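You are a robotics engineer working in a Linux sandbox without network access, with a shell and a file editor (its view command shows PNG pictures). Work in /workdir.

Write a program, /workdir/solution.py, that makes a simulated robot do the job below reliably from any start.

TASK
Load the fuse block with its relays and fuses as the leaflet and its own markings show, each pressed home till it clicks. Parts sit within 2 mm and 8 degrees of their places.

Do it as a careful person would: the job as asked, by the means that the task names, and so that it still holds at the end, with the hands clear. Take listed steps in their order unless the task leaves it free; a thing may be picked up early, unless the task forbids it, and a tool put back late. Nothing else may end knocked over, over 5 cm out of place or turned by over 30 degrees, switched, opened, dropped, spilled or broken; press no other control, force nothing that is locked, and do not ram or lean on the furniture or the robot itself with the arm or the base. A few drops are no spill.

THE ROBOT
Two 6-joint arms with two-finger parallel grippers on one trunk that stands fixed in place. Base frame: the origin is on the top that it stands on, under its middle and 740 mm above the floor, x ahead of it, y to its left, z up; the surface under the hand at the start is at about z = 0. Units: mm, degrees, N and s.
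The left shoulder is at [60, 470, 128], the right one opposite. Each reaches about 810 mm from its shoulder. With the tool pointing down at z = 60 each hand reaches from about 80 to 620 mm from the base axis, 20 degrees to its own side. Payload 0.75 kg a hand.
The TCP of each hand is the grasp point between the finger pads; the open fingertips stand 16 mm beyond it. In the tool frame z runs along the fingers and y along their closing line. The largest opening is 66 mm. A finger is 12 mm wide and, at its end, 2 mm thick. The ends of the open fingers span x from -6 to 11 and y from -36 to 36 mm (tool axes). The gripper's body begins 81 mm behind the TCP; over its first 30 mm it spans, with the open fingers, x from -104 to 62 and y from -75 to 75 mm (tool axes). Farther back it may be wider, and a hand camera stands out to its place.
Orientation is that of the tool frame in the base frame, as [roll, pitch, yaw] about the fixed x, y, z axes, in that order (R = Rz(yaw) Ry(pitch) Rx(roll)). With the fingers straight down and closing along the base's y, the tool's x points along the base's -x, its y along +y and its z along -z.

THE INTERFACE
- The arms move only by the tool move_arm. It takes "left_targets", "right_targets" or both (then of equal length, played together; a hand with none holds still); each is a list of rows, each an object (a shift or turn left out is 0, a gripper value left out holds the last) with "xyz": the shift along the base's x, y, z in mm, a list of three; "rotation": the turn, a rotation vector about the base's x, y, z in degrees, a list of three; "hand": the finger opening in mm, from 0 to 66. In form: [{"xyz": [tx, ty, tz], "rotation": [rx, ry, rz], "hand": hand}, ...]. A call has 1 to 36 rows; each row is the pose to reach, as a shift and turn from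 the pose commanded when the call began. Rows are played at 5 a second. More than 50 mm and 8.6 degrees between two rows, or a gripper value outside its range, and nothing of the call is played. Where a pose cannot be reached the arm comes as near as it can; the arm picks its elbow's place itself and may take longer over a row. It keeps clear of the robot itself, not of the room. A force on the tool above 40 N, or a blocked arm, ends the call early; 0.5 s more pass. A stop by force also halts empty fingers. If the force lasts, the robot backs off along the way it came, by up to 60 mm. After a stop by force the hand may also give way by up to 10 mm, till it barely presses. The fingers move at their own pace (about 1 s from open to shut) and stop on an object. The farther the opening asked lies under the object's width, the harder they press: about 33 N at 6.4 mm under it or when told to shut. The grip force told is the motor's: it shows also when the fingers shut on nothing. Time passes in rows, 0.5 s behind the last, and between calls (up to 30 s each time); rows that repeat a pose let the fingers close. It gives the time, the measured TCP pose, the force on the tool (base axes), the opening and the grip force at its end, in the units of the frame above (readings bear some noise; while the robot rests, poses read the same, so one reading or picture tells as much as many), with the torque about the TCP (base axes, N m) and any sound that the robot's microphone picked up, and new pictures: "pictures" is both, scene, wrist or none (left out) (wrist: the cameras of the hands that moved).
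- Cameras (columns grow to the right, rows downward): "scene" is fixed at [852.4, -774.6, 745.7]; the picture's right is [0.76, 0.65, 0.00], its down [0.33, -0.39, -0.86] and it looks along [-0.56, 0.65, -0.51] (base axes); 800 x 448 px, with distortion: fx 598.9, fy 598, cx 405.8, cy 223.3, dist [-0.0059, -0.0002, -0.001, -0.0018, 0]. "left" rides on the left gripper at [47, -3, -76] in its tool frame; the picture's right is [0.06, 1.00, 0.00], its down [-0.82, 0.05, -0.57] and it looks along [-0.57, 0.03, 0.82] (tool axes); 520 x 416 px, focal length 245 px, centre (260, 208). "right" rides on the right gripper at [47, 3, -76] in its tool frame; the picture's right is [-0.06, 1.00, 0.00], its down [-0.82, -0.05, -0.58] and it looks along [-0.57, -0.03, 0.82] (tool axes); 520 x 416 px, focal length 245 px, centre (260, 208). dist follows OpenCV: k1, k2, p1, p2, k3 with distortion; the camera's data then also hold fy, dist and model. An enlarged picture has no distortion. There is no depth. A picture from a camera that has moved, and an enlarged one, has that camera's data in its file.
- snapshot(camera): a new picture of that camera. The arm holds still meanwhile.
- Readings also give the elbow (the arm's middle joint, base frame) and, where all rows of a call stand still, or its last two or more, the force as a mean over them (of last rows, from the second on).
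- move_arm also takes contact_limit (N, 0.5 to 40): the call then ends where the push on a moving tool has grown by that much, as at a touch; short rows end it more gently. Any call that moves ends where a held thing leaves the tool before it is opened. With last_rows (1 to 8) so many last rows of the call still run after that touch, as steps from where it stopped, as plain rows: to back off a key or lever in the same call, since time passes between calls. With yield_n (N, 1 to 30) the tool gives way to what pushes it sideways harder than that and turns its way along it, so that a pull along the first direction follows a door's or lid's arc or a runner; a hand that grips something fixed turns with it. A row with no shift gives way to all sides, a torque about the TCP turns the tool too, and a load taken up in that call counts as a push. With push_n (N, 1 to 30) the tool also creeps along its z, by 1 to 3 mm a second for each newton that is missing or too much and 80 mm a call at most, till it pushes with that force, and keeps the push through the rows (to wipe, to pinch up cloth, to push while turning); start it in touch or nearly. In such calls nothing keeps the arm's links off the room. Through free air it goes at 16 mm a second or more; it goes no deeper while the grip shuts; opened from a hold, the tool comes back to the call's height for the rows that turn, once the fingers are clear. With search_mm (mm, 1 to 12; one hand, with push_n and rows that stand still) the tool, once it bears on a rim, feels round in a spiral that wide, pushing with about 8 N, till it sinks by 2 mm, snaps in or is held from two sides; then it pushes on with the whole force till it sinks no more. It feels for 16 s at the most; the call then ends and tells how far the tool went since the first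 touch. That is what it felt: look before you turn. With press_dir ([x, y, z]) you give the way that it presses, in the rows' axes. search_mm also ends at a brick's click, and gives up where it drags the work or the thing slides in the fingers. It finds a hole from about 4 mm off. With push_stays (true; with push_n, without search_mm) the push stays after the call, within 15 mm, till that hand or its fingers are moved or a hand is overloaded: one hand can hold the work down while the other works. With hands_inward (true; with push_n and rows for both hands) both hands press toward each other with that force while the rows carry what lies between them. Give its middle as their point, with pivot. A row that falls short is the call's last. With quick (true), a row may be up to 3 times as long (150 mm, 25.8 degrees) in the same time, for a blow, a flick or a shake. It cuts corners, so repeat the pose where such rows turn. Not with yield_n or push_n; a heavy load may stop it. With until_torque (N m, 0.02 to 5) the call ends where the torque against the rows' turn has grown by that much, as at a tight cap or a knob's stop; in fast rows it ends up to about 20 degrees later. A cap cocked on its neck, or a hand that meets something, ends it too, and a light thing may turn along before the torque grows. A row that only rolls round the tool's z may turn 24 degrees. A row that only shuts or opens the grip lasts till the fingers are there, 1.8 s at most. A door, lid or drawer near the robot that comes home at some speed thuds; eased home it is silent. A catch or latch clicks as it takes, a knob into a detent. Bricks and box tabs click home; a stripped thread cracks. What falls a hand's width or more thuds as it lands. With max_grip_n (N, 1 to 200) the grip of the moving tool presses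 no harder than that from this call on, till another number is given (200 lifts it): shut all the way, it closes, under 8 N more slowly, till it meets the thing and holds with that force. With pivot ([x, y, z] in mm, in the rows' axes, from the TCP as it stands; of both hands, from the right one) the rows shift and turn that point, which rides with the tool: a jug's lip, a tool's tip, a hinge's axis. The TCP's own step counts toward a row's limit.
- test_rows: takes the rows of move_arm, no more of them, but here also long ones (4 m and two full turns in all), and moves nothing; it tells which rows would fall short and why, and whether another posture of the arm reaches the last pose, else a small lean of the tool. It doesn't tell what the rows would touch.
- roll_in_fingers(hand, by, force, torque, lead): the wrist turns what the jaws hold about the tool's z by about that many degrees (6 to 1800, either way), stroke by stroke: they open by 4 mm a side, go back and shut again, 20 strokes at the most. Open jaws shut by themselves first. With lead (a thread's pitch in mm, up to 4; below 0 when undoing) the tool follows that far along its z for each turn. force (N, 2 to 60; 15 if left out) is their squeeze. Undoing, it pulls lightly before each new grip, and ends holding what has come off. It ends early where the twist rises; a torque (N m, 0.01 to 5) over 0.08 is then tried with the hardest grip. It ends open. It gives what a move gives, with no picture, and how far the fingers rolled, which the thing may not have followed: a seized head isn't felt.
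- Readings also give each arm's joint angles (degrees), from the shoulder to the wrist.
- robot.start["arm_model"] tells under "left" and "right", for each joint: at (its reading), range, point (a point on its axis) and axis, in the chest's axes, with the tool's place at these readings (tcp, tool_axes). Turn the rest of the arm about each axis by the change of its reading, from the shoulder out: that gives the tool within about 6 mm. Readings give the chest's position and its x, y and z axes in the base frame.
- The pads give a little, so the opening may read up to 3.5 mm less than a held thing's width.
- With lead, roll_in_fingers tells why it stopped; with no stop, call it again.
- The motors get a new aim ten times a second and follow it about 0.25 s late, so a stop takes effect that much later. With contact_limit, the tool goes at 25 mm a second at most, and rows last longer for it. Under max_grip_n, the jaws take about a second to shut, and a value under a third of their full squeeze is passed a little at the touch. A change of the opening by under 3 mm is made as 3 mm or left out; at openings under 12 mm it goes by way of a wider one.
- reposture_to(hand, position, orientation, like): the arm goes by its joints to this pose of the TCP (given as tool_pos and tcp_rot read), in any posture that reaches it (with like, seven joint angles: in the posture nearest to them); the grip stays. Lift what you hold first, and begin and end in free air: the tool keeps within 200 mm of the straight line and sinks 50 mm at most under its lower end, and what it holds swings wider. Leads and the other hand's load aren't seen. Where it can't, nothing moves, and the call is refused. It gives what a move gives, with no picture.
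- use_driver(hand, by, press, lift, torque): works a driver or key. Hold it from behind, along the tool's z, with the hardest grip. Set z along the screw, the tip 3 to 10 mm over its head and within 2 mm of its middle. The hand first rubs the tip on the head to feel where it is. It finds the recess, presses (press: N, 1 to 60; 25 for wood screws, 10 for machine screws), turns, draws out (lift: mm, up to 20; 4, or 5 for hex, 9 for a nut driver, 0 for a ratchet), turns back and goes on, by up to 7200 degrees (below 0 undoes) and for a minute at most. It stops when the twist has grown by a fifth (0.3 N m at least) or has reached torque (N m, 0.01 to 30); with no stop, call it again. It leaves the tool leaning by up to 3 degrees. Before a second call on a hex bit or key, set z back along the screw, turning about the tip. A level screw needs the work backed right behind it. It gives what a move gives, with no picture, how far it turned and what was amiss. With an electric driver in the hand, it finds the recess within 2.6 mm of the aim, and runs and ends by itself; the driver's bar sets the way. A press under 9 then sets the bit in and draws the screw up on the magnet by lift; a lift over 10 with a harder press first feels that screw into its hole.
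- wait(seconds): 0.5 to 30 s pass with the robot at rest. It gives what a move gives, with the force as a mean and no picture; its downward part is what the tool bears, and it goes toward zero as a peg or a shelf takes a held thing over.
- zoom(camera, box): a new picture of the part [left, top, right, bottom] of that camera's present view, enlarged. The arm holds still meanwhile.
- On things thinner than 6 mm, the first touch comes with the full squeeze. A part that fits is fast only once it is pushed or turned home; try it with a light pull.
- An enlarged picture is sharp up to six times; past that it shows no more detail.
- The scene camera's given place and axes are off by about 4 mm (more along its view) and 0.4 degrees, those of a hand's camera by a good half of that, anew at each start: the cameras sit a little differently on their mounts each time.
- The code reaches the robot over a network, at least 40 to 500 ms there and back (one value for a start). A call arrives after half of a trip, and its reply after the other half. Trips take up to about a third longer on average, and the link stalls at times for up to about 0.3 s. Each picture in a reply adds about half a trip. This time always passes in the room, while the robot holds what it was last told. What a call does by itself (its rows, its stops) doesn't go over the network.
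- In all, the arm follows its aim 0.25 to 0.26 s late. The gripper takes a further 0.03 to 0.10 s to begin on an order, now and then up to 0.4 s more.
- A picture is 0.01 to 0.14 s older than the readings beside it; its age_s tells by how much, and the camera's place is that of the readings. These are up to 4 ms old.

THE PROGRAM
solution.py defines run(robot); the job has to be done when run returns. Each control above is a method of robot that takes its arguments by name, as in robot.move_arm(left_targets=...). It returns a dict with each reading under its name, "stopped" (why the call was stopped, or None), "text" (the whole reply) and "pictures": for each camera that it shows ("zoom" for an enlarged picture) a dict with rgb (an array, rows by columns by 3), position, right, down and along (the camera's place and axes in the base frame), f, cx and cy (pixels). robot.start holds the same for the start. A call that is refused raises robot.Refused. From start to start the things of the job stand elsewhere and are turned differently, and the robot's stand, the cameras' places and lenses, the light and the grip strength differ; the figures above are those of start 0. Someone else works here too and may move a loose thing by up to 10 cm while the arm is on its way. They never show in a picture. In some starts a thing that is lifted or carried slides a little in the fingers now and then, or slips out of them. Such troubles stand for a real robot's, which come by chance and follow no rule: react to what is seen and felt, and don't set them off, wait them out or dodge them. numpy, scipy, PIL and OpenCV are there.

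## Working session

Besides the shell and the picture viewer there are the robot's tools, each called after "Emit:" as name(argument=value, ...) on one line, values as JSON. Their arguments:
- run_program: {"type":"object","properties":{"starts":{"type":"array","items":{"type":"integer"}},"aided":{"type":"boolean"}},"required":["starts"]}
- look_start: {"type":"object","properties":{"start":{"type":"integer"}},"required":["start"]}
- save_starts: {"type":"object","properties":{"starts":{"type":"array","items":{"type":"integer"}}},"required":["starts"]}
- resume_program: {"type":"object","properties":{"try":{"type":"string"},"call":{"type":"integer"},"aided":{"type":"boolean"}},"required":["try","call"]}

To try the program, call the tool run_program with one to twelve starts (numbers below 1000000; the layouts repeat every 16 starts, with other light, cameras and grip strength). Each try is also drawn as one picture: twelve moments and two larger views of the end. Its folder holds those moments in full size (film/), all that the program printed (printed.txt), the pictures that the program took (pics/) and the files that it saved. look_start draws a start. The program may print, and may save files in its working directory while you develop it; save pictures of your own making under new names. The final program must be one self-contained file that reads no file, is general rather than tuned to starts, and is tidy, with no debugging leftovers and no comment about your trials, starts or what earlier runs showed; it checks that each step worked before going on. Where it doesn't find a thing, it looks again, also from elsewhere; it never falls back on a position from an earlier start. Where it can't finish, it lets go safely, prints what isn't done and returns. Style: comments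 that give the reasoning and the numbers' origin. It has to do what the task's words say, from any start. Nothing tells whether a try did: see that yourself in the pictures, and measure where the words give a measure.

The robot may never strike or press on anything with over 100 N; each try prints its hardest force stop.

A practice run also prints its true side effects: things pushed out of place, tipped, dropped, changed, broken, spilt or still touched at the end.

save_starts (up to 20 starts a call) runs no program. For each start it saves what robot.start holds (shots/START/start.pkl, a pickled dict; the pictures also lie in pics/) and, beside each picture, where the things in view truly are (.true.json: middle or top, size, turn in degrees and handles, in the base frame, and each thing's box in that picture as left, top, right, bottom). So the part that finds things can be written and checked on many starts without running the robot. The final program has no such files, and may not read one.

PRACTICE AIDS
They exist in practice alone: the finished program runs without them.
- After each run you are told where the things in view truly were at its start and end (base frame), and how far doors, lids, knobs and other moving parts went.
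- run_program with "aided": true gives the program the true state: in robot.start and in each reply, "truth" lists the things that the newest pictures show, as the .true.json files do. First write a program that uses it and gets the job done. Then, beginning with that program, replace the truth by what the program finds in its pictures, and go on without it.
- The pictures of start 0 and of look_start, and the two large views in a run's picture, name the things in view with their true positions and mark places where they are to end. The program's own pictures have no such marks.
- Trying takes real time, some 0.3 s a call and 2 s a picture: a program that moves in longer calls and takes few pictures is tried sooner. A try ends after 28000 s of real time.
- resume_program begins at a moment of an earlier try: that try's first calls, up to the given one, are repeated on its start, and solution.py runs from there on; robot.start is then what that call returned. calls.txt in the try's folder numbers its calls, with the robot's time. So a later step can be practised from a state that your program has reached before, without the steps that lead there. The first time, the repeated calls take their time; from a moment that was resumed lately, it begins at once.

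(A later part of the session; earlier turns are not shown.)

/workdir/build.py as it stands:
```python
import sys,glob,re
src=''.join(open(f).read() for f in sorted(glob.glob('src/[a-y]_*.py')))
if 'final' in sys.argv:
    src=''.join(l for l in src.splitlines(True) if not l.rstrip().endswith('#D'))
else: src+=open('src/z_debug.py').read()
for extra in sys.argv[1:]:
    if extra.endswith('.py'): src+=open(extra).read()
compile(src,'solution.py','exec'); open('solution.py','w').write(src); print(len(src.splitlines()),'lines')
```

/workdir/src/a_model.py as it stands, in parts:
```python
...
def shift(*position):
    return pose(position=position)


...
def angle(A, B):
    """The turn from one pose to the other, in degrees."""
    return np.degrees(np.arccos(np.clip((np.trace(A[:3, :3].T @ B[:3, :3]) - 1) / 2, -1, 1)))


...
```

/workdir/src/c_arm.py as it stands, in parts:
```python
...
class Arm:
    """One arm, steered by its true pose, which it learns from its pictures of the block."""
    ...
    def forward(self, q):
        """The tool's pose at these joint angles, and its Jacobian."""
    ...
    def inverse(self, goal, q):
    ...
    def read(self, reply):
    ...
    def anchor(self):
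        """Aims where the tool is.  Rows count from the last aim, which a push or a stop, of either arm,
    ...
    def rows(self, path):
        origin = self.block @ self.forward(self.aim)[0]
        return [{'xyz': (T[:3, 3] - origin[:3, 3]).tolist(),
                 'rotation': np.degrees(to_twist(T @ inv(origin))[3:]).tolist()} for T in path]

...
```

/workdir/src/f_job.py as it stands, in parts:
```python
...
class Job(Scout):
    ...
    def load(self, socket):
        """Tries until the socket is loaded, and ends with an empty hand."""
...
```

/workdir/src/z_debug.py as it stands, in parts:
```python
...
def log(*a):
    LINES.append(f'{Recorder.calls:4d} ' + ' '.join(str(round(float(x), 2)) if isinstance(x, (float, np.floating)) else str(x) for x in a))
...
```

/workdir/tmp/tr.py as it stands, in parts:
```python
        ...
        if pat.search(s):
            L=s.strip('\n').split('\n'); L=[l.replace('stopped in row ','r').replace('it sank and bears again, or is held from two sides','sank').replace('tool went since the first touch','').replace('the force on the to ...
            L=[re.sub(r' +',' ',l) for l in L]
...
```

View /workdir/tmp/a.png

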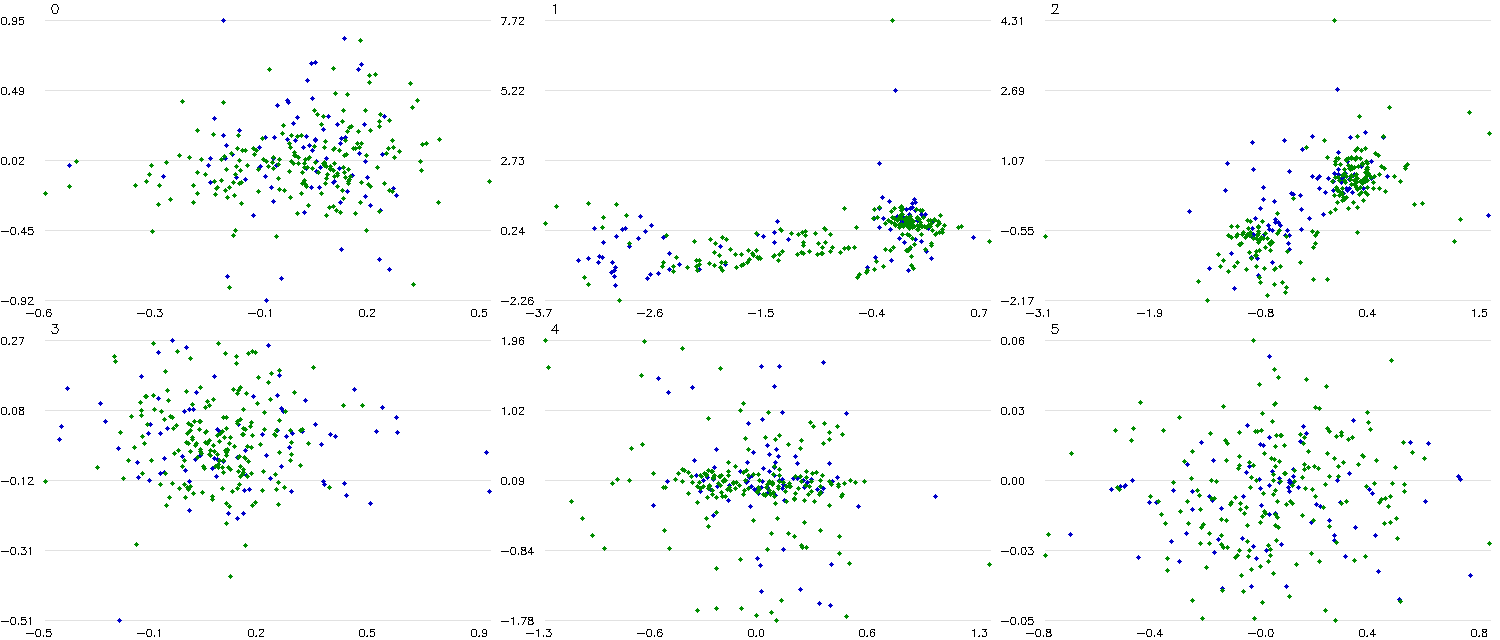

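```bash
cd /workdir && for r in 018_start21 016_start21 017_start0; do echo "#### $r"; grep -E '==|press|heard|no click|result' runs/$r/log.txt | sed -E 's/goal.*//; s/stopped in row [0-9]+ \((left|right) hand\): //; s/tool went since the first touch//; s/ +/ /g' | cut -c1-150 | head -95; done
```

```text
#### 018_start21
 42 == grey cube relay PUMP left lean 40.0 
 65 no click, tips [-0.87 -0.15 -4.57]
 66 press 12 [-6.31 -3.75 10.3 ] [-35.02 46.69 77.2 ]
 67 press 22 [-7.47 -5. 17. ] [-35.06 47. 76.34]
 68 press 27 [-7.59 -4. 32.4 ] [-34.74 47.19 75.12]
 69 press 30 [-5.4 -2.94 31.3 ] [-34.65 47.14 75.03]
 70 press 30 [-5.02 -2.7 30. ] [-34.65 47.15 74.91]
 92 == grey cube relay PUMP right lean 0.0 
 96 result grey cube relay PUMP clicked False proud 4.31
 103 press 12 [-0.49 -0.16 11.1 ] [-32.96 50.87 91.65]
 104 press 22 [ 3.2 -4.16 22.8 ] [-34.07 51.1 91.2 ]
 105 ! ['heard: snap'] [ 6.91 -4.83 37.7 ] 0.0
 105 press 27 [ 6.91 -4.83 37.7 ] [-32.98 50.5 88.6 ]
 110 result grey cube relay PUMP clicked True proud 0.72
 112 == blue cube relay MAIN right lean 12.0 
 137 no click, tips [-1.51 -0.46 -8.75]
 138 press 12 [-1.34 -0.56 11. ] [31.61 48.39 78.93]
 139 ! ['heard: snap'] [ 2.38 -1.43 17.3 ] 26.8
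 139 press 22 [ 2.38 -1.43 17.3 ] [32.11 48.35 77.15]
 144 result blue cube relay MAIN clicked True proud -1.46
 146 == brown cube relay START right lean 20.0 
 171 ! it sank and bears again, or is held from two sides [reset] ['the right : [-3.0, -0.1, -10.8]', 'heard: snap'] [ 2.18 -1.46 3.8 ] 26.8
 176 result brown cube relay START clicked True proud 1.11
 181 == black cube relay FAN left lean 24.0 
 215 no click, tips [ 1.06 0.27 -5.49]
 216 press 12 [-6.14 -3.43 13.4 ] [-96.16 45.51 74.87]
 217 press 22 [-4.34 -2.52 22.3 ] [-95.73 45.24 73.83]
 218 press 27 [-2.65 -2.32 26.2 ] [-95.52 45.07 73.23]
 219 ! ['heard: snap'] [-1.32 -0.76 29.3 ] 27.3
 219 press 30 [-1.32 -0.76 29.3 ] [-95.52 45.29 69.44]
 224 result black cube relay FAN clicked True proud -0.68
 226 == green micro relay FOG left lean 24.0 
 250 no click, tips [ 0.93 0.09 -6.27]
 251 press 12 [-6.63 -1.88 19.5 ] [-48.39 -3.14 75.28]
 252 press 22 [-6.32 -3.66 23.8 ] [-48.57 -3.24 75.15]
 253 press 27 [-4.79 -2.97 27.3 ] [-48.48 -3.42 74.57]
 254 press 30 [-4.83 -2.58 29.9 ] [-48.49 -3.53 74.09]
 255 press 30 [-6.76 -3.3 30.9 ] [-48.6 -3.49 73.4 ]
 260 result green micro relay FOG clicked False proud 2.03
 267 press 12 [ 0.91 0.81 10.3 ] [-50.92 -0.15 93.66]
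 268 press 22 [-4.74 -2.56 20.1 ] [-48.2 2.28 92.87]
 269 press 27 [-6.42 -2.76 29.7 ] [-46.49 3.97 92.44]
 270 press 30 [-2.23 -0.76 32.4 ] [-45.82 4.63 92.34]
 271 press 30 [-2.06 -1.35 31.6 ] [-45.84 4.66 92.35]
 276 result green micro relay FOG clicked False proud 1.86
 283 press 12 [0.21 0.83 9.1 ] [-52.41 0.58 92.28]
 284 press 22 [-4.3 -2.01 20.4 ] [-49.26 3.39 91.93]
 285 press 27 [-3.92 -2.67 24.9 ] [-48.01 4.62 91.47]
 286 press 30 [ 0.03 -0.3 30.3 ] [-47.65 4.52 90.83]
 287 press 30 [-1.68 -2.01 31.3 ] [-47.69 4.56 90.82]
 292 result green micro relay FOG clicked False proud 2.12
 294 == white micro relay HORN left lean 12.0 
 320 no click, tips [ 1.22 0.06 -6.63]
 321 press 12 [-3.44 -1.61 12.3 ] [-95.91 -4.47 75.16]
 322 ! ['heard: snap'] [-2.98 -1.25 23. ] 14.3
 322 press 22 [-2.98 -1.25 23. ] [-96.32 -4.63 71.33]
 327 result white micro relay HORN clicked True proud -0.97
 332 == black micro relay WIPE right lean 22.0 
 359 no click, tips [-1.5 0.21 -7.15]
 360 press 12 [ 0. -0.91 12.9 ] [ 0.17 -1.61 80.78]
 361 press 22 [ 5.11 -3.23 24.2 ] [ 0.38 -1.55 79.37]
 362 ! ['heard: snap'] [ 0.82 -0.11 28.5 ] 14.3
 362 press 27 [ 0.82 -0.11 28.5 ] [ 0.62 -2.04 77.13]
 367 result black micro relay WIPE clicked True proud -0.89
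 369 == red maxi fuse 50 right lean 0.0 
 389 ! it sank and bears again, or is held from two sides [reset] ['the right : [-0.1, 0.3, -6.1]', 'heard: snap'] [ 0.36 -0.46 6.7 ] 7.8
 394 result red maxi fuse 50 clicked True proud -0.17
 396 == blue maxi fuse 60 right lean 0.0 
 417 ! it sank and bears again, or is held from two sides [reset] ['the right : [0.0, 0.0, -5.6]', 'heard: snap'] [-0.29 -0.94 5.7 ] 7.8
 422 result blue maxi fuse 60 clicked True proud 0.22
 424 == orange maxi fuse 40 right lean 0.0 
 445 ! it sank and bears again, or is held from two sides [reset] ['the right : [0.0, 0.1, -5.5]', 'heard: snap'] [-0.42 -0.75 8.5 ] 7.8
 450 result orange maxi fuse 40 clicked True proud -0.49
 452 == yellow maxi fuse 20 right lean 0.0 
 473 ! it sank and bears again, or is held from two sides [reset] ['the right : [0.1, 0.2, -5.5]', 'heard: snap'] [-2.12 0.06 7.4 ] 7.8
 478 result yellow maxi fuse 20 clicked True proud -0.46
 480 == pink cartridge fuse 30 right lean 0.0 
 501 ! it sank and bears again, or is held from two sides [reset] ['the right : [-0.2, -0.3, -6.0]', 'heard: snap'] [-2.17 0.45 6. ] 10.9
 506 result pink cartridge fuse 30 clicked True proud 0.28
 508 == green cartridge fuse 40 right lean 0.0 
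 529 ! it sank and bears again, or is held from two sides [reset] ['the right : [-0.1, 0.1, -6.5]', 'heard: snap'] [0.6 0.07 6.5 ] 10.9
 534 result green cartridge fuse 40 clicked True proud -0.56
 536 == blue cartridge fuse 20 right lean 0.0 
 557 ! it sank and bears again, or is held from two sides [reset] ['the right : [-0.1, 0.0, -5.5]', 'heard: snap'] [-0.81 0.91 1.6 ] 10.9
 562 result blue cartridge fuse 20 clicked True proud -0.06
 564 == red cartridge fuse 50 right lean 0.0 
 585 ! it sank and bears again, or is held from two sides [reset] ['the right : [0.0, -0.2, -6.4]', 'heard: snap'] [-0.63 0.23 5. ] 10.9
 590 result red cartridge fuse 50 clicked True proud 0.14
 593 == yellow cartridge fuse 60 right lean 2.0 
 622 ! it sank and bears again, or is held from two sides [reset] ['the right : [-0.1, 0.0, -6.0]', 'heard: snap'] [ 1.16 -0.47 7.5 ] 10.9
 627 result yellow cartridge fuse 60 clicked True proud -0.0
 629 == pink cartridge fuse 30 right lean 0.0 
 650 ! it sank and bears again, or is held from two sides [reset] ['the right : [-0.1, -0.1, -6.3]', 'heard: snap'] [-0.08 0.7 5.7 ] 10.9
 655 result pink cartridge fuse 30 clicked True proud 0.27
#### 016_start21
 22 == grey cube relay PUMP left 44
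 50 == black cube relay FAN left 26
 73 no click, tips [ 0.98 0.17 -6.67]
 74 press 12 [-3.56 -0.52 16.7 ] [-94.13 47.52 73.24]
 75 press 22 [-5.22 -2.72 21.9 ] [-94.18 47.3 72.78]
 76 ! ['heard: snap'] [-4.46 -3.24 26. ] 26.8
 76 press 27 [-4.46 -3.24 26. ] [-94.46 46.94 70.84]
 81 result black cube relay FAN clicked True proud -0.15
 83 == blue cube relay MAIN right 22
 128 no click, tips [-1.43 -0.35 -6.14]
 129 press 12 [ 7.46 -5.27 16.8 ] [28.71 47.52 77.27]
 130 press 22 [ 6.05 -3.52 28.3 ] [29.14 47.73 76.05]
 131 ! ['heard: snap'] [ 6.87 -7.15 28.9 ] 26.8
 131 press 27 [ 6.87 -7.15 28.9 ] [29.47 47.65 73.32]
 136 result blue cube relay MAIN clicked True proud -0.31
 137 == brown cube relay START right 30
 167 no click, tips [-0.34 -0.54 -3.98]
 168 press 12 [-3.39 2.32 10.3 ] [94.25 48.3 75.7 ]
 169 press 22 [ 4. -4.97 21.8 ] [94.88 48.54 74.54]
 170 press 27 [ 2.92 -2.58 24.8 ] [95.38 48.26 71.11]
 171 ! ['heard: snap'] [-0.11 -2.53 30.1 ] 26.8
 171 press 30 [-0.11 -2.53 30.1 ] [96. 48.34 70.06]
 176 result brown cube relay START clicked True proud 0.31
 177 == black micro relay WIPE right 30
 203 no click, tips [-1.9 0.14 -7.43]
 204 press 12 [ 3.78 -2.18 18.4 ] [ 1.52 -1.3 78.69]
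 205 press 22 [ 1.56 -2.13 22.3 ] [ 1.57 -1.58 77.98]
 206 ! ['heard: snap'] [-5.66 1.05 24.5 ] 14.3
 206 press 27 [-5.66 1.05 24.5 ] [ 1.95 -2.52 75.42]
 211 result black micro relay WIPE clicked True proud -0.91
 213 == green micro relay FOG left 26
 247 no click, tips [ 0.58 0.11 -6.02]
 248 press 12 [-4.16 -0.59 18.7 ] [-49.25 -3.21 73.2 ]
 249 press 22 [-6.26 -2.44 22.2 ] [-49.5 -3.3 72.67]
 250 ! ['heard: snap'] [-5.74 -3.49 26.6 ] 14.3
 250 press 27 [-5.74 -3.49 26.6 ] [-49.56 -3.9 69.17]
 255 result green micro relay FOG clicked True proud -0.15
 256 == white micro relay HORN left 14
 284 no click, tips [ 0.96 0.33 -6.36]
 285 press 12 [-4.43 -2.63 19.5 ] [-97.49 -4.08 74.89]
 286 ! ['heard: snap'] [-5.89 -3.91 22.5 ] 14.3
 286 press 22 [-5.89 -3.91 22.5 ] [-97.17 -3.95 70.8 ]
 291 result white micro relay HORN clicked True proud -0.89
 293 == red maxi fuse 50 right 0
 319 ! it sank and bears again, or is held from two sides [reset] ['the right : [0.2, 0.1, -7.0]', 'heard: snap'] [-1.56 1.33 6.3 ] 7.8
 324 result red maxi fuse 50 clicked True proud 0.01
 325 == blue maxi fuse 60 right 0
 346 ! it sank and bears again, or is held from two sides [reset] ['the right : [0.0, 0.0, -5.5]', 'heard: snap'] [-0.96 -0.41 7. ] 7.8
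 351 result blue maxi fuse 60 clicked True proud 0.09
 352 == orange maxi fuse 40 right 0
 373 ! it sank and bears again, or is held from two sides [reset] ['the right : [0.0, 0.1, -5.7]', 'heard: snap'] [-0.59 -0.97 7.3 ] 7.8
 378 result orange maxi fuse 40 clicked True proud -1.15
 379 == yellow maxi fuse 20 right 0
 400 ! it sank and bears again, or is held from two sides [reset] ['the right : [0.2, 0.5, -6.0]', 'heard: snap'] [ 0.3 -0.87 8.6 ] 7.8
 405 result yellow maxi fuse 20 clicked True proud -0.23
 406 == pink cartridge fuse 30 right 0
 427 ! it sank and bears again, or is held from two sides [reset] ['the right : [-0.1, -0.1, -6.7]', 'heard: snap'] [-2.32 0.94 5.6 ] 10.9
 432 result pink cartridge fuse 30 clicked True proud 0.1
 433 == green cartridge fuse 40 right 0
 454 ! it sank and bears again, or is held from two sides [reset] ['the right : [0.0, 0.0, -6.4]', 'heard: snap'] [-0.92 0.09 6.6 ] 10.9
 459 result green cartridge fuse 40 clicked True proud -0.42
 460 == blue cartridge fuse 20 right 0
 484 ! it sank and bears again, or is held from two sides [reset] ['the right : [0.0, -0.2, -4.8]', 'heard: snap'] [0.24 0.53 2.8 ] 10.9
 489 result blue cartridge fuse 20 clicked True proud 0.26
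 490 == red cartridge fuse 50 right 0
 511 ! it sank and bears again, or is held from two sides [reset] ['the right : [-0.1, -0.1, -6.4]', 'heard: snap'] [-0.23 -0.63 5.6 ] 10.9
 516 result red cartridge fuse 50 clicked True proud 0.24
 517 == yellow cartridge fuse 60 right 0
 548 == pink cartridge fuse 30 right 0
 568 ! it sank and bears again, or is held from two sides [reset] ['the right : [-0.2, 0.0, -6.3]', 'heard: snap'] [-0.55 1.25 6.7 ] 10.9
 573 result pink cartridge fuse 30 clicked True proud 0.02
#### 017_start0
 42 == brown cube relay START right lean 0.0 
 65 no click, tips [ 0.16 -0.02 -6.75]
 66 press 12 [-2.99 -0.36 10.8 ] [92.43 52.7 74.2 ]
 67 ! ['heard: snap'] [-7.49 -0.36 17.2 ] 26.7
 67 press 22 [-7.49 -0.36 17.2 ] [93.16 52.26 71.58]
 72 result brown cube relay START clicked True proud 0.71
 74 == blue cube relay MAIN right lean 0.0 
 98 no click, tips [ 0.77 0.03 -8.2 ]
 99 press 12 [-2.51 0.45 13.3 ] [27.97 52.19 83.97]
 100 ! ['heard: snap'] [-3.81 0.42 23.3 ] 26.7
 100 press 22 [-3.81 0.42 23.3 ] [28. 52.32 82.75]
 105 result blue cube relay MAIN clicked True proud -0.68
 107 == grey cube relay PUMP right lean 0.0 
 133 no click, tips [ 9.2 -10.17 1.3 ]
 143 ! it sank and bears again, or is held from two sides [reset] ['the right : [0.3, -1.2, -6.0]', 'heard: snap'] [1.39 0.53 7.4 ] 26.7
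 148 result grey cube relay PUMP clicked True proud 1.31
 150 == black cube relay FAN right lean 0.0 
 171 ! it sank and bears again, or is held from two sides [reset] ['the right : [0.2, -0.2, -6.7]', 'heard: snap'] [ 1.58 0.93 -1.9 ] 26.7
 176 result black cube relay FAN clicked True proud -0.35
 178 == black micro relay WIPE right lean 0.0 
 202 no click, tips [ 0.79 -0.09 -6.8 ]
 203 press 12 [-1.9 -0.04 12.2 ] [ 1.93 1.19 73.8 ]
 204 ! ['heard: snap'] [-3.01 0.64 19.9 ] 14.3
 204 press 22 [-3.01 0.64 19.9 ] [ 1.67 0.9 70.86]
 209 result black micro relay WIPE clicked True proud -0.5
 211 == green micro relay FOG right lean 0.0 
 235 no click, tips [ 0.33 0.08 -6.32]
 236 press 12 [-5.13 1.39 13.7 ] [-46.29 1.63 76.46]
 237 ! ['heard: snap'] [-2.81 0.24 22.3 ] 14.3
 237 press 22 [-2.81 0.24 22.3 ] [-46.58 1.46 72.69]
 242 result green micro relay FOG clicked True proud -0.45
 244 == white micro relay HORN right lean 0.0 
 265 ! it sank and bears again, or is held from two sides [reset] ['the right : [-0.2, -0.6, -7.3]', 'heard: snap'] [ 0. -0.2 8.7] 14.3
 270 result white micro relay HORN clicked True proud -0.84
 275 == red maxi fuse 50 left lean 0.0 
 300 ! it sank and bears again, or is held from two sides [reset] ['the left : [0.0, 0.1, -6.2]', 'heard: snap'] [-3.59 -0.38 4. ] 7.8
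 305 result red maxi fuse 50 clicked True proud -0.22
 307 == blue maxi fuse 60 left lean 0.0 
 328 ! it sank and bears again, or is held from two sides [reset] ['the left : [-0.2, 0.1, -6.9]', 'heard: snap'] [-1.61 0.57 -6.7 ] 7.8
 333 result blue maxi fuse 60 clicked True proud -0.02
 335 == orange maxi fuse 40 left lean 0.0 
 362 no click, tips [-6.04 -4.5 1.44]
 375 ! it sank and bears again, or is held from two sides [reset] ['the left : [0.1, 0.1, -8.9]', 'heard: snap'] [-1.41 0.27 3.3 ] 7.8
 380 result orange maxi fuse 40 clicked True proud -0.25
 382 == yellow maxi fuse 20 left lean 0.0 
 403 ! it sank and bears again, or is held from two sides [reset] ['the left : [-0.1, 0.1, -7.1]', 'heard: snap'] [-0.22 0.9 3.1 ] 7.8
 408 result yellow maxi fuse 20 clicked True proud -0.06
 410 == pink cartridge fuse 30 left lean 14.0 
 431 ! it sank and bears again, or is held from two sides [reset] ['the left : [0.0, 0.1, -5.6]', 'heard: snap'] [ 2.17 1.55 -1.4 ] 10.8
 436 result pink cartridge fuse 30 clicked True proud -0.11
 438 == green cartridge fuse 40 left lean 8.0 
 459 ! it sank and bears again, or is held from two sides [reset] ['the left : [0.1, 0.0, -6.3]', 'heard: snap'] [4.07 1.49 1.2 ] 10.8
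 464 result green cartridge fuse 40 clicked True proud -0.41
 466 == blue cartridge fuse 20 left lean 0.0 
 487 ! it sank and bears again, or is held from two sides [reset] ['the left : [-0.4, -1.5, -6.1]', 'heard: snap'] [2.26 1.95 1. ] 10.8
 492 result blue cartridge fuse 20 clicked True proud 0.04
 494 == red cartridge fuse 50 left lean 0.0 
 515 ! it sank and bears again, or is held from two sides [reset] ['the left : [-0.1, -0.3, -5.9]', 'heard: snap'] [2.08 1.04 4.2 ] 10.8
 520 result red cartridge fuse 50 clicked True proud 0.23
 522 == yellow cartridge fuse 60 left lean 0.0 
 543 ! it sank and bears again, or is held from two sides [reset] ['the left : [-0.1, -0.1, -6.1]', 'heard: snap'] [-0.4 0.19 6.7 ] 10.8
 548 result yellow cartridge fuse 60 clicked True proud -0.23
 550 == pink cartridge fuse 30 left lean 0.0 
 571 ! it sank and bears again, or is held from two sides [reset] ['the left : [-0.1, 0.0, -6.3]', 'heard: snap'] [-0.7 -0.02 7.5 ] 10.8
 576 result pink cartridge fuse 30 clicked True proud -0.1
```

```bash
cd /workdir && cat > dev/exp_stiff.py <<'EOF'

def run(robot):
    L=pickle.load(open('/workdir/runs/018_start21/log.pkl','rb'))
    class R: start=L[0]['r']
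    arm=Arm(R,'left'); arm.robot=robot
    arm.block=[e for e in L if e['kind']=='block'][0]['block']
    arm.read(robot.wait(seconds=.5)); arm.anchor(); T0=arm.forward(arm.aim)[0]
    out=[]
    for dz in range(4,80,4):
        goal=arm.inverse(shift(0,0,-dz)@T0,arm.aim)
        r=robot.move_arm(left_targets=arm.rows([arm.block@arm.forward(goal)[0]]*4)); arm.aim=goal; arm.read(r)
        T,J=arm.forward(arm.q); J=J*np.array([1e-3]*3+[1]*3)[:,None]; F=np.r_[arm.force,arm.block[:3,:3].T@r['left_moment']]
        print(dz,(T-T0)[:3,3],round(angle(T,T0),1),'F',F,'dq',np.degrees(goal-arm.q),'tau',-J.T@F,r['stopped'],arm.clicked)
        if r['stopped'] or F[2]>36: break
EOF
python build.py dev/exp_stiff.py
```

```text
1468 lines
```

Emit:
resume_program(try="018_start21", call=266)

```text
start 21: the program ran to its end; ended at 401 s after 17 calls; force stops 1, the hardest at 44 N; side effects: fb micro5 is still touched; picture: runs/019_start21/film.png
truly, at the start (base frame, mm): black cube relay middle [378.0, 118.0, 22.0], turned -97.0 degrees; grey cube relay middle [428.0, 112.0, 22.0], turned -97.0 degrees; blue cube relay middle [372.0, 64.0, 22.0], turned -97.0 degrees; brown cube relay middle [422.0, 59.0, 22.0], turned -97.0 degrees; white micro relay middle [323.0, 70.0, 22.0], turned -97.0 degrees; green micro relay middle [279.0, 130.0, 22.0], turned -97.0 degrees; black micro relay middle [329.0, 124.0, 22.0], turned -97.0 degrees; red maxi fuse middle [336.0, -380.0, 20.0], turned -97.0 degrees; orange maxi fuse middle [375.0, -385.0, 20.0], turned -97.0 degrees; yellow maxi fuse middle [329.0, -434.0, 20.0], turned -97.0 degrees; blue maxi fuse middle [369.0, -439.0, 20.0], turned -97.0 degrees; pink cartridge fuse middle [256.0, -371.0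, 24.0], turned -97.0 degrees; green cartridge fuse middle [296.0, -376.0, 24.0], turned -97.0 degrees; blue cartridge fuse middle [217.0, -367.0, 24.0], turned -97.0 degrees; red cartridge fuse middle [290.0, -429.0, 24.0], turned -97.0 degrees; yellow cartridge fuse middle [210.0, -420.0, 24.0], turned -97.0 degrees
truly, at the end (base frame, mm): black cube relay middle [386.0, -68.0, 55.0], turned -96.0 degrees; grey cube relay middle [379.0, -130.0, 55.0], turned -97.0 degrees; blue cube relay middle [372.0, -191.0, 55.0], turned -97.0 degrees; brown cube relay middle [364.0, -253.0, 55.0], turned -97.0 degrees; white micro relay middle [323.0, 70.0, 22.0], turned -97.0 degrees; green micro relay middle [331.0, -108.0, 57.0], turned -97.0 degrees; black micro relay middle [329.0, 124.0, 22.0], turned -97.0 degrees; red maxi fuse middle [336.0, -380.0, 20.0], turned -97.0 degrees; orange maxi fuse middle [375.0, -385.0, 20.0], turned -97.0 degrees; yellow maxi fuse middle [329.0, -434.0, 20.0], turned -97.0 degrees; blue maxi fuse middle [369.0, -439.0, 20.0], turned -97.0 degrees; pink cartridge fuse middle [256.0, -371.0, 24.0], turned -97.0 degrees; green cartridge fuse middle [296.0, -376.0, 24.0], turned -97.0 degrees; blue cartridge fuse middle [217.0, -367.0, 24.0], turned -97.0 degrees; red cartridge fuse middle [290.0, -429.0, 24.0], turned -97.0 degrees; yellow cartridge fuse middle [210.0, -420.0, 24.0], turned -97.0 degrees
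 [ 0.04 -0.57  0.56  0.05 -0.59 -0.15] tau [ 0.26  2.88  1.66 -0.12  0.24  0.01] None False
8 [-0.61  0.03 -7.9 ] 0.3 F [-0.09  1.6  13.1  -0.11  0.18  0.  ] dq [ 0.07 -0.06  0.16 -0.1  -0.31 -0.2 ] tau [ 0.89  8.14  4.77 -0.31  0.84 -0.04] None False
12 [-0.57  0.54 -8.2 ] 0.3 F [-0.81  0.91 14.9  -0.12  0.2  -0.01] dq [ 0.14  0.22  0.26 -0.2  -0.39 -0.18] tau [ 0.76  9.23  5.23 -0.42  0.76 -0.04] None False
16 [ 0.18  1.03 -8.4 ] 0.6 F [-1.64  0.21 16.3  -0.13  0.22  0.02] dq [ 0.16  0.44  0.45 -0.3  -0.39 -0.13] tau [ 0.69 10.07  5.54 -0.49  0.66 -0.06] None False
20 [ 0.85  1.31 -8.3 ] 1.0 F [-4.28 -1.3  18.3  -0.15  0.23  0.01] dq [ 0.13  0.71  0.64 -0.24 -0.45 -0.38] tau [ 0.75 11.2   5.69 -0.52  0.23 -0.06] None False
24 [ 1.04  1.43 -8.3 ] 1.3 F [-3.64 -1.63 14.7  -0.14  0.2   0.01] dq [ 0.15  1.08  0.63 -0.32 -0.48 -0.23] tau [ 0.36  8.95  4.46 -0.49  0.07 -0.06] None False
28 [ 1.71  1.71 -8.6 ] 1.7 F [-3.56 -1.42 20.   -0.13  0.23  0.  ] dq [ 0.15  1.42  0.57 -0.39 -0.33 -0.27] tau [ 0.44 12.34  6.48 -0.68  0.49 -0.05] None False
32 [ 2.87  2.15 -8.7 ] 2.2 F [-5.57 -1.45 23.2  -0.14  0.26  0.  ] dq [ 0.15  1.58  0.9  -0.48 -0.39 -0.27] tau [ 1.1  14.31  7.34 -0.62  0.44 -0.05] None False
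36 [ 2.96  2.26 -8.8 ] 2.4 F [-5.69 -1.27 25.5  -0.2   0.23 -0.04] dq [ 0.16  1.9   0.97 -0.5  -0.56 -0.34] tau [ 1.21 15.77  8.21 -0.74  0.61 -0.04] None False
40 [ 3.71  2.75 -9.  ] 2.8 F [-5.29 -2.13 26.7  -0.16  0.25  0.01] dq [ 0.19  2.18  1.05 -0.61 -0.5  -0.27] tau [ 0.65 16.55  8.65 -0.93  0.69 -0.07] None False
44 [ 4.64  3.36 -9.2 ] 3.2 F [-7.17 -2.45 28.4  -0.18  0.26  0.  ] dq [ 0.21  2.38  1.28 -0.73 -0.53 -0.4 ] tau [ 1.11 17.58  8.97 -0.87  0.54 -0.07] None False
48 [ 5.5   3.76 -9.5 ] 3.6 F [-7.59 -1.39 31.8  -0.24  0.28 -0.01] dq [ 0.18  2.65  1.39 -0.66 -0.49 -0.46] tau [ 1.82 19.74 10.28 -0.87  0.85 -0.09] None False
52 [ 5.88  4.01 -9.7 ] 4.0 F [-7.05 -2.53 33.7  -0.19  0.28 -0.03] dq [ 0.21  3.1   1.15 -0.81 -0.29 -0.34] tau [ 1.   21.   11.02 -1.14  1.   -0.05] None False
56 [ 6.84  4.42 -9.4 ] 4.5 F [-8.46 -3.4  34.6  -0.23  0.31 -0.03] dq [ 0.2   3.41  1.26 -0.87 -0.26 -0.43] tau [ 1.   21.5  11.03 -1.17  0.78 -0.06] None False
60 [ 7.48  4.9  -8.9 ] 4.7 F [ 0.65 -0.43 -0.2   0.04 -0.08  0.01] dq [ 0.19  3.62  1.65 -0.79 -0.59 -0.53] tau [-0.45 -0.03  0.06 -0.13  0.1   0.01] stopped in row 3 (left hand): the force on the tool passed its limit at 44 N (the readings are from after the stop); the commanded pose is now the measured one False
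```

```bash
cd /workdir && cat > dev/exp_stiff.py <<'EOF'

def run(robot):
    L=pickle.load(open('/workdir/runs/018_start21/log.pkl','rb'))
    class R: start=L[0]['r']
    arm=Arm(R,'left'); arm.robot=robot
    arm.block=[e for e in L if e['kind']=='block'][0]['block']
    arm.read(robot.wait(seconds=.5)); arm.anchor(); T0=arm.forward(arm.aim)[0]
    lines=[]; D=[]
    def go(goal,tag):
        r=robot.move_arm(left_targets=arm.rows([arm.block@arm.forward(goal)[0]]*4)); arm.aim=goal; arm.read(r)
        T,J=arm.forward(arm.q); J=J*np.array([1e-3]*3+[1]*3)[:,None]; F=np.r_[arm.force,arm.block[:3,:3].T@r['left_moment']]
        lines.append(' '.join(map(str,(tag,(T-T0)[:3,3],round(angle(T,T0),1),'F',F[:3],'dq',np.degrees(goal-arm.q),'tau',-J.T@F,r['stopped'],arm.clicked))))
        D.append((goal-arm.q,-J.T@F)); return r['stopped']
    K=np.array([250,220,295,70,70,70.])
    go(arm.inverse(shift(0,0,-4)@T0,arm.aim),'down')
    base=arm.inverse(shift(0,0,-7)@T0,arm.aim); go(base,'down'); J=arm.forward(base)[1][:3]*1e-3
    for F in [(0,0,z) for z in (3,6,9,12,15,18,20,22)]+[(0,0,12),(3,0,12),(6,0,12),(0,0,12),(-3,0,12),(-6,0,12),(0,0,12),(0,3,12),(0,6,12),(0,0,12),(0,-3,12),(0,-6,12),(0,0,12),(0,0,6),(0,0,0),(0,0,-6),(0,0,-12),(0,0,-18)]:
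        if go(base-J.T@F/K,F): break
    open('exp.txt','w').write('\n'.join(lines)); pickle.dump(D,open('D.pkl','wb'))
EOF
python build.py dev/exp_stiff.py
```

```text
1473 lines
```

Emit:
resume_program(try="018_start21", call=266)

```text
start 21: the program ran to its end; ended at 420 s after 30 calls; force stops 0; side effects: none; picture: runs/020_start21/film.png
truly, at the start (base frame, mm): black cube relay middle [378.0, 118.0, 22.0], turned -97.0 degrees; grey cube relay middle [428.0, 112.0, 22.0], turned -97.0 degrees; blue cube relay middle [372.0, 64.0, 22.0], turned -97.0 degrees; brown cube relay middle [422.0, 59.0, 22.0], turned -97.0 degrees; white micro relay middle [323.0, 70.0, 22.0], turned -97.0 degrees; green micro relay middle [279.0, 130.0, 22.0], turned -97.0 degrees; black micro relay middle [329.0, 124.0, 22.0], turned -97.0 degrees; red maxi fuse middle [336.0, -380.0, 20.0], turned -97.0 degrees; orange maxi fuse middle [375.0, -385.0, 20.0], turned -97.0 degrees; yellow maxi fuse middle [329.0, -434.0, 20.0], turned -97.0 degrees; blue maxi fuse middle [369.0, -439.0, 20.0], turned -97.0 degrees; pink cartridge fuse middle [256.0, -371.0, 24.0], turned -97.0 degrees; green cartridge fuse middle [296.0, -376.0, 24.0], turned -97.0 degrees; blue cartridge fuse middle [217.0, -367.0, 24.0], turned -97.0 degrees; red cartridge fuse middle [290.0, -429.0, 24.0], turned -97.0 degrees; yellow cartridge fuse middle [210.0, -420.0, 24.0], turned -97.0 degrees
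truly, at the end (base frame, mm): black cube relay middle [386.0, -68.0, 55.0], turned -96.0 degrees; grey cube relay middle [379.0, -130.0, 55.0], turned -97.0 degrees; blue cube relay middle [372.0, -191.0, 55.0], turned -97.0 degrees; brown cube relay middle [364.0, -253.0, 55.0], turned -97.0 degrees; white micro relay middle [323.0, 70.0, 22.0], turned -97.0 degrees; green micro relay middle [330.0, -107.0, 55.0], turned -97.0 degrees; black micro relay middle [329.0, 124.0, 22.0], turned -97.0 degrees; red maxi fuse middle [336.0, -380.0, 20.0], turned -97.0 degrees; orange maxi fuse middle [375.0, -385.0, 20.0], turned -97.0 degrees; yellow maxi fuse middle [329.0, -434.0, 20.0], turned -97.0 degrees; blue maxi fuse middle [369.0, -439.0, 20.0], turned -97.0 degrees; pink cartridge fuse middle [256.0, -371.0, 24.0], turned -97.0 degrees; green cartridge fuse middle [296.0, -376.0, 24.0], turned -97.0 degrees; blue cartridge fuse middle [217.0, -367.0, 24.0], turned -97.0 degrees; red cartridge fuse middle [290.0, -429.0, 24.0], turned -97.0 degrees; yellow cartridge fuse middle [210.0, -420.0, 24.0], turned -97.0 degrees
```

```bash
cd /workdir && cat $(ls -d runs/* | tail -1)/exp.txt
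```

```text
down [-0.86 -0.4  -7.6 ] 0.6 F [0.34 0.54 8.2 ] dq [ 0.   -0.37  0.16  0.08 -0.36 -0.24] tau [ 0.2   5.06  2.95 -0.3   0.49 -0.05] None False
down [-0.17 -0.22 -8.  ] 0.4 F [-0.87 -0.3  11.3 ] dq [ 0.01 -0.24  0.32 -0.01 -0.35 -0.28] tau [ 0.11  6.94  3.78 -0.41  0.38 -0.01] None False
(0, 0, 3) [-0.4  -0.05 -8.1 ] 0.5 F [ 1.98  2.04 15.4 ] dq [ 0.06  0.63 -0.26 -0.3   0.5  -0.25] tau [ 0.41  9.77  6.07 -0.62  1.42 -0.02] None False
(0, 0, 6) [-1.2  -0.04 -8.1 ] 0.4 F [-4.57 -3.15 10.4 ] dq [ 0.07  1.05  0.17 -0.23  0.26 -0.25] tau [-0.14  6.46  2.85 -0.46 -0.27 -0.  ] None False
(0, 0, 9) [-1.42  0.14 -8.2 ] 0.4 F [-3.32 -0.89 13.6 ] dq [ 0.11  1.55  0.36 -0.39  0.41 -0.1 ] tau [ 0.67  8.52  4.41 -0.38  0.33 -0.03] None False
(0, 0, 12) [-2.67  0.49 -8.9 ] 0.5 F [-3.65 -0.63 15.7 ] dq [ 0.21  2.04  0.5  -0.53  0.38  0.12] tau [ 0.94  9.8   5.11 -0.43  0.42 -0.05] None False
(0, 0, 15) [ -3.6    0.69 -10.  ] 0.8 F [-2.92 -0.04 19.7 ] dq [ 0.25  2.55  0.53 -0.54  0.52 -0.01] tau [ 1.   12.32  6.71 -0.55  0.8  -0.04] None False
(0, 0, 18) [ -3.18  -0.37 -10.9 ] 0.8 F [-4.06 -2.29 24.4 ] dq [ 0.23  3.06  0.53 -0.93  0.82  0.2 ] tau [ 0.18 15.26  8.05 -0.99  0.72 -0.03] None True
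(0, 0, 20) [ -3.32  -0.89 -10.7 ] 0.9 F [-4.1  -2.79 20.8 ] dq [ 0.21  3.38  0.76 -1.    0.72  0.16] tau [-0.07 13.06  6.76 -0.89  0.52 -0.02] None True
(0, 0, 22) [ -3.42  -0.9  -10.7 ] 0.9 F [ 1.92  2.54 23.2 ] dq [ 0.21  3.74  0.85 -1.08  0.85  0.17] tau [ 0.72 14.77  9.03 -0.93  2.02 -0.03] None True
(0, 0, 12) [ -3.12  -0.87 -10.8 ] 0.9 F [-2.99 -1.15 16.9 ] dq [ 0.2   1.99  0.29 -0.71  0.25  0.14] tau [ 0.32 10.38  5.4  -0.62  0.31  0.02] None True
(3, 0, 12) [ -3.12  -0.87 -10.8 ] 1.1 F [-2.42 -2.6  15.6 ] dq [-0.04  1.88  0.67 -0.94  0.34  0.01] tau [-0.53  9.81  5.12 -0.87  0.42 -0.04] None True
(6, 0, 12) [ -3.12  -0.87 -10.7 ] 1.1 F [ 1.51 -1.74 16.8 ] dq [-0.27  1.9   0.78 -1.21  0.67  0.  ] tau [-1.39 10.76  6.29 -1.26  1.18 -0.05] None True
(0, 0, 12) [ -2.96  -0.55 -11.  ] 0.9 F [-0.13  2.   19.1 ] dq [ 0.22  1.99  0.23 -0.76  0.41  0.1 ] tau [ 1.06 11.98  7.04 -0.59  1.28  0.01] None True
(-3, 0, 12) [ -2.25  -0.56 -11.  ] 0.8 F [-2.71 -0.11 17.1 ] dq [ 0.35  1.91  0.24 -0.29  0.16 -0.08] tau [ 0.82 10.54  5.64 -0.45  0.51 -0.  ] None True
(-6, 0, 12) [ -2.16  -0.45 -11.  ] 0.9 F [-6.7  -0.38 20.1 ] dq [ 0.63  1.71  0.48 -0.16 -0.45 -0.11] tau [ 2.05 12.18  5.97 -0.14 -0.01 -0.03] None True
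(0, 0, 12) [ -2.24  -0.66 -11.1 ] 0.7 F [ 1.55  1.39 21.4 ] dq [ 0.18  2.06  0.02 -0.81  0.77  0.11] tau [ 0.2  13.43  8.02 -0.9   1.55 -0.02] None True
(0, 3, 12) [ -2.3   -0.97 -11.1 ] 0.8 F [-2.68  1.4  18.  ] dq [ 0.49  1.98  0.32 -0.28  0.8  -0.04] tau [ 1.67 11.48  6.46 -0.26  1.08  0.03] None True
(0, 6, 12) [ -2.39  -1.08 -11.2 ] 0.8 F [ 2.56  7.45 21.8 ] dq [ 0.86  2.05  0.28  0.07  1.16 -0.03] tau [ 3.14 14.03  9.16 -0.09  2.62  0.01] None True
(0, 0, 12) [ -2.19  -1.06 -11.1 ] 0.8 F [-3.47 -2.22 14.8 ] dq [ 0.11  1.92  0.34 -0.67  0.43  0.06] tau [ 0.03  9.29  4.72 -0.58  0.28 -0.02] None True
(0, -3, 12) [ -1.94  -0.63 -11.1 ] 0.8 F [-2.4  -1.89 22.9 ] dq [-0.24  1.88  0.28 -1.03  0.26 -0.11] tau [-0.25 14.11  7.53 -1.08  0.62 -0.04] None True
(0, -6, 12) [ -1.86  -0.42 -11.1 ] 0.7 F [-2.9  -5.37 21.8 ] dq [-0.62  1.84  0.26 -1.34 -0.02 -0.05] tau [-1.95 13.32  6.68 -1.56  0.07 -0.06] None True
(0, 0, 12) [ -1.95  -0.53 -11.  ] 0.8 F [-4.5  -2.84 15.8 ] dq [ 0.1   1.72  0.77 -0.49  0.2  -0.07] tau [ 0.02  9.85  4.83 -0.6   0.09 -0.01] None True
(0, 0, 6) [ -1.85  -0.52 -11.1 ] 0.8 F [-5.54 -3.46 13.5 ] dq [ 0.08  0.72  0.33 -0.24 -0.08 -0.19] tau [ 0.03  8.23  3.66 -0.56 -0.38 -0.05] None True
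(0, 0, 0) [ -1.68  -0.3  -11.1 ] 0.8 F [-0.76  0.52  6.9 ] dq [ 0.12 -0.33 -0.02 -0.16 -0.4  -0.2 ] tau [ 0.54  4.22  2.32 -0.12  0.26 -0.02] None True
(0, 0, -6) [  0.04   0.51 -10.7 ] 0.5 F [3.84 2.46 0.9 ] dq [ 0.07 -1.23 -0.67  0.07  0.07 -0.24] tau [ 0.02  0.69  1.12 -0.12  0.83 -0.02] None True
(0, 0, -12) [ 2.02  2.55 -8.4 ] 0.9 F [ 5.84  4.3  -0.1 ] dq [ 0.08 -2.16 -0.98  0.3   0.46 -0.2 ] tau [0.32 0.14 1.24 0.05 1.25 0.01] None True
(0, 0, -18) [5.01 2.8  1.2 ] 1.8 F [6.28 4.86 0.4 ] dq [ 0.05 -2.92 -0.31  0.17 -0.22 -0.07] tau [ 0.5   0.37  1.44  0.03  1.36 -0.02] None True
```

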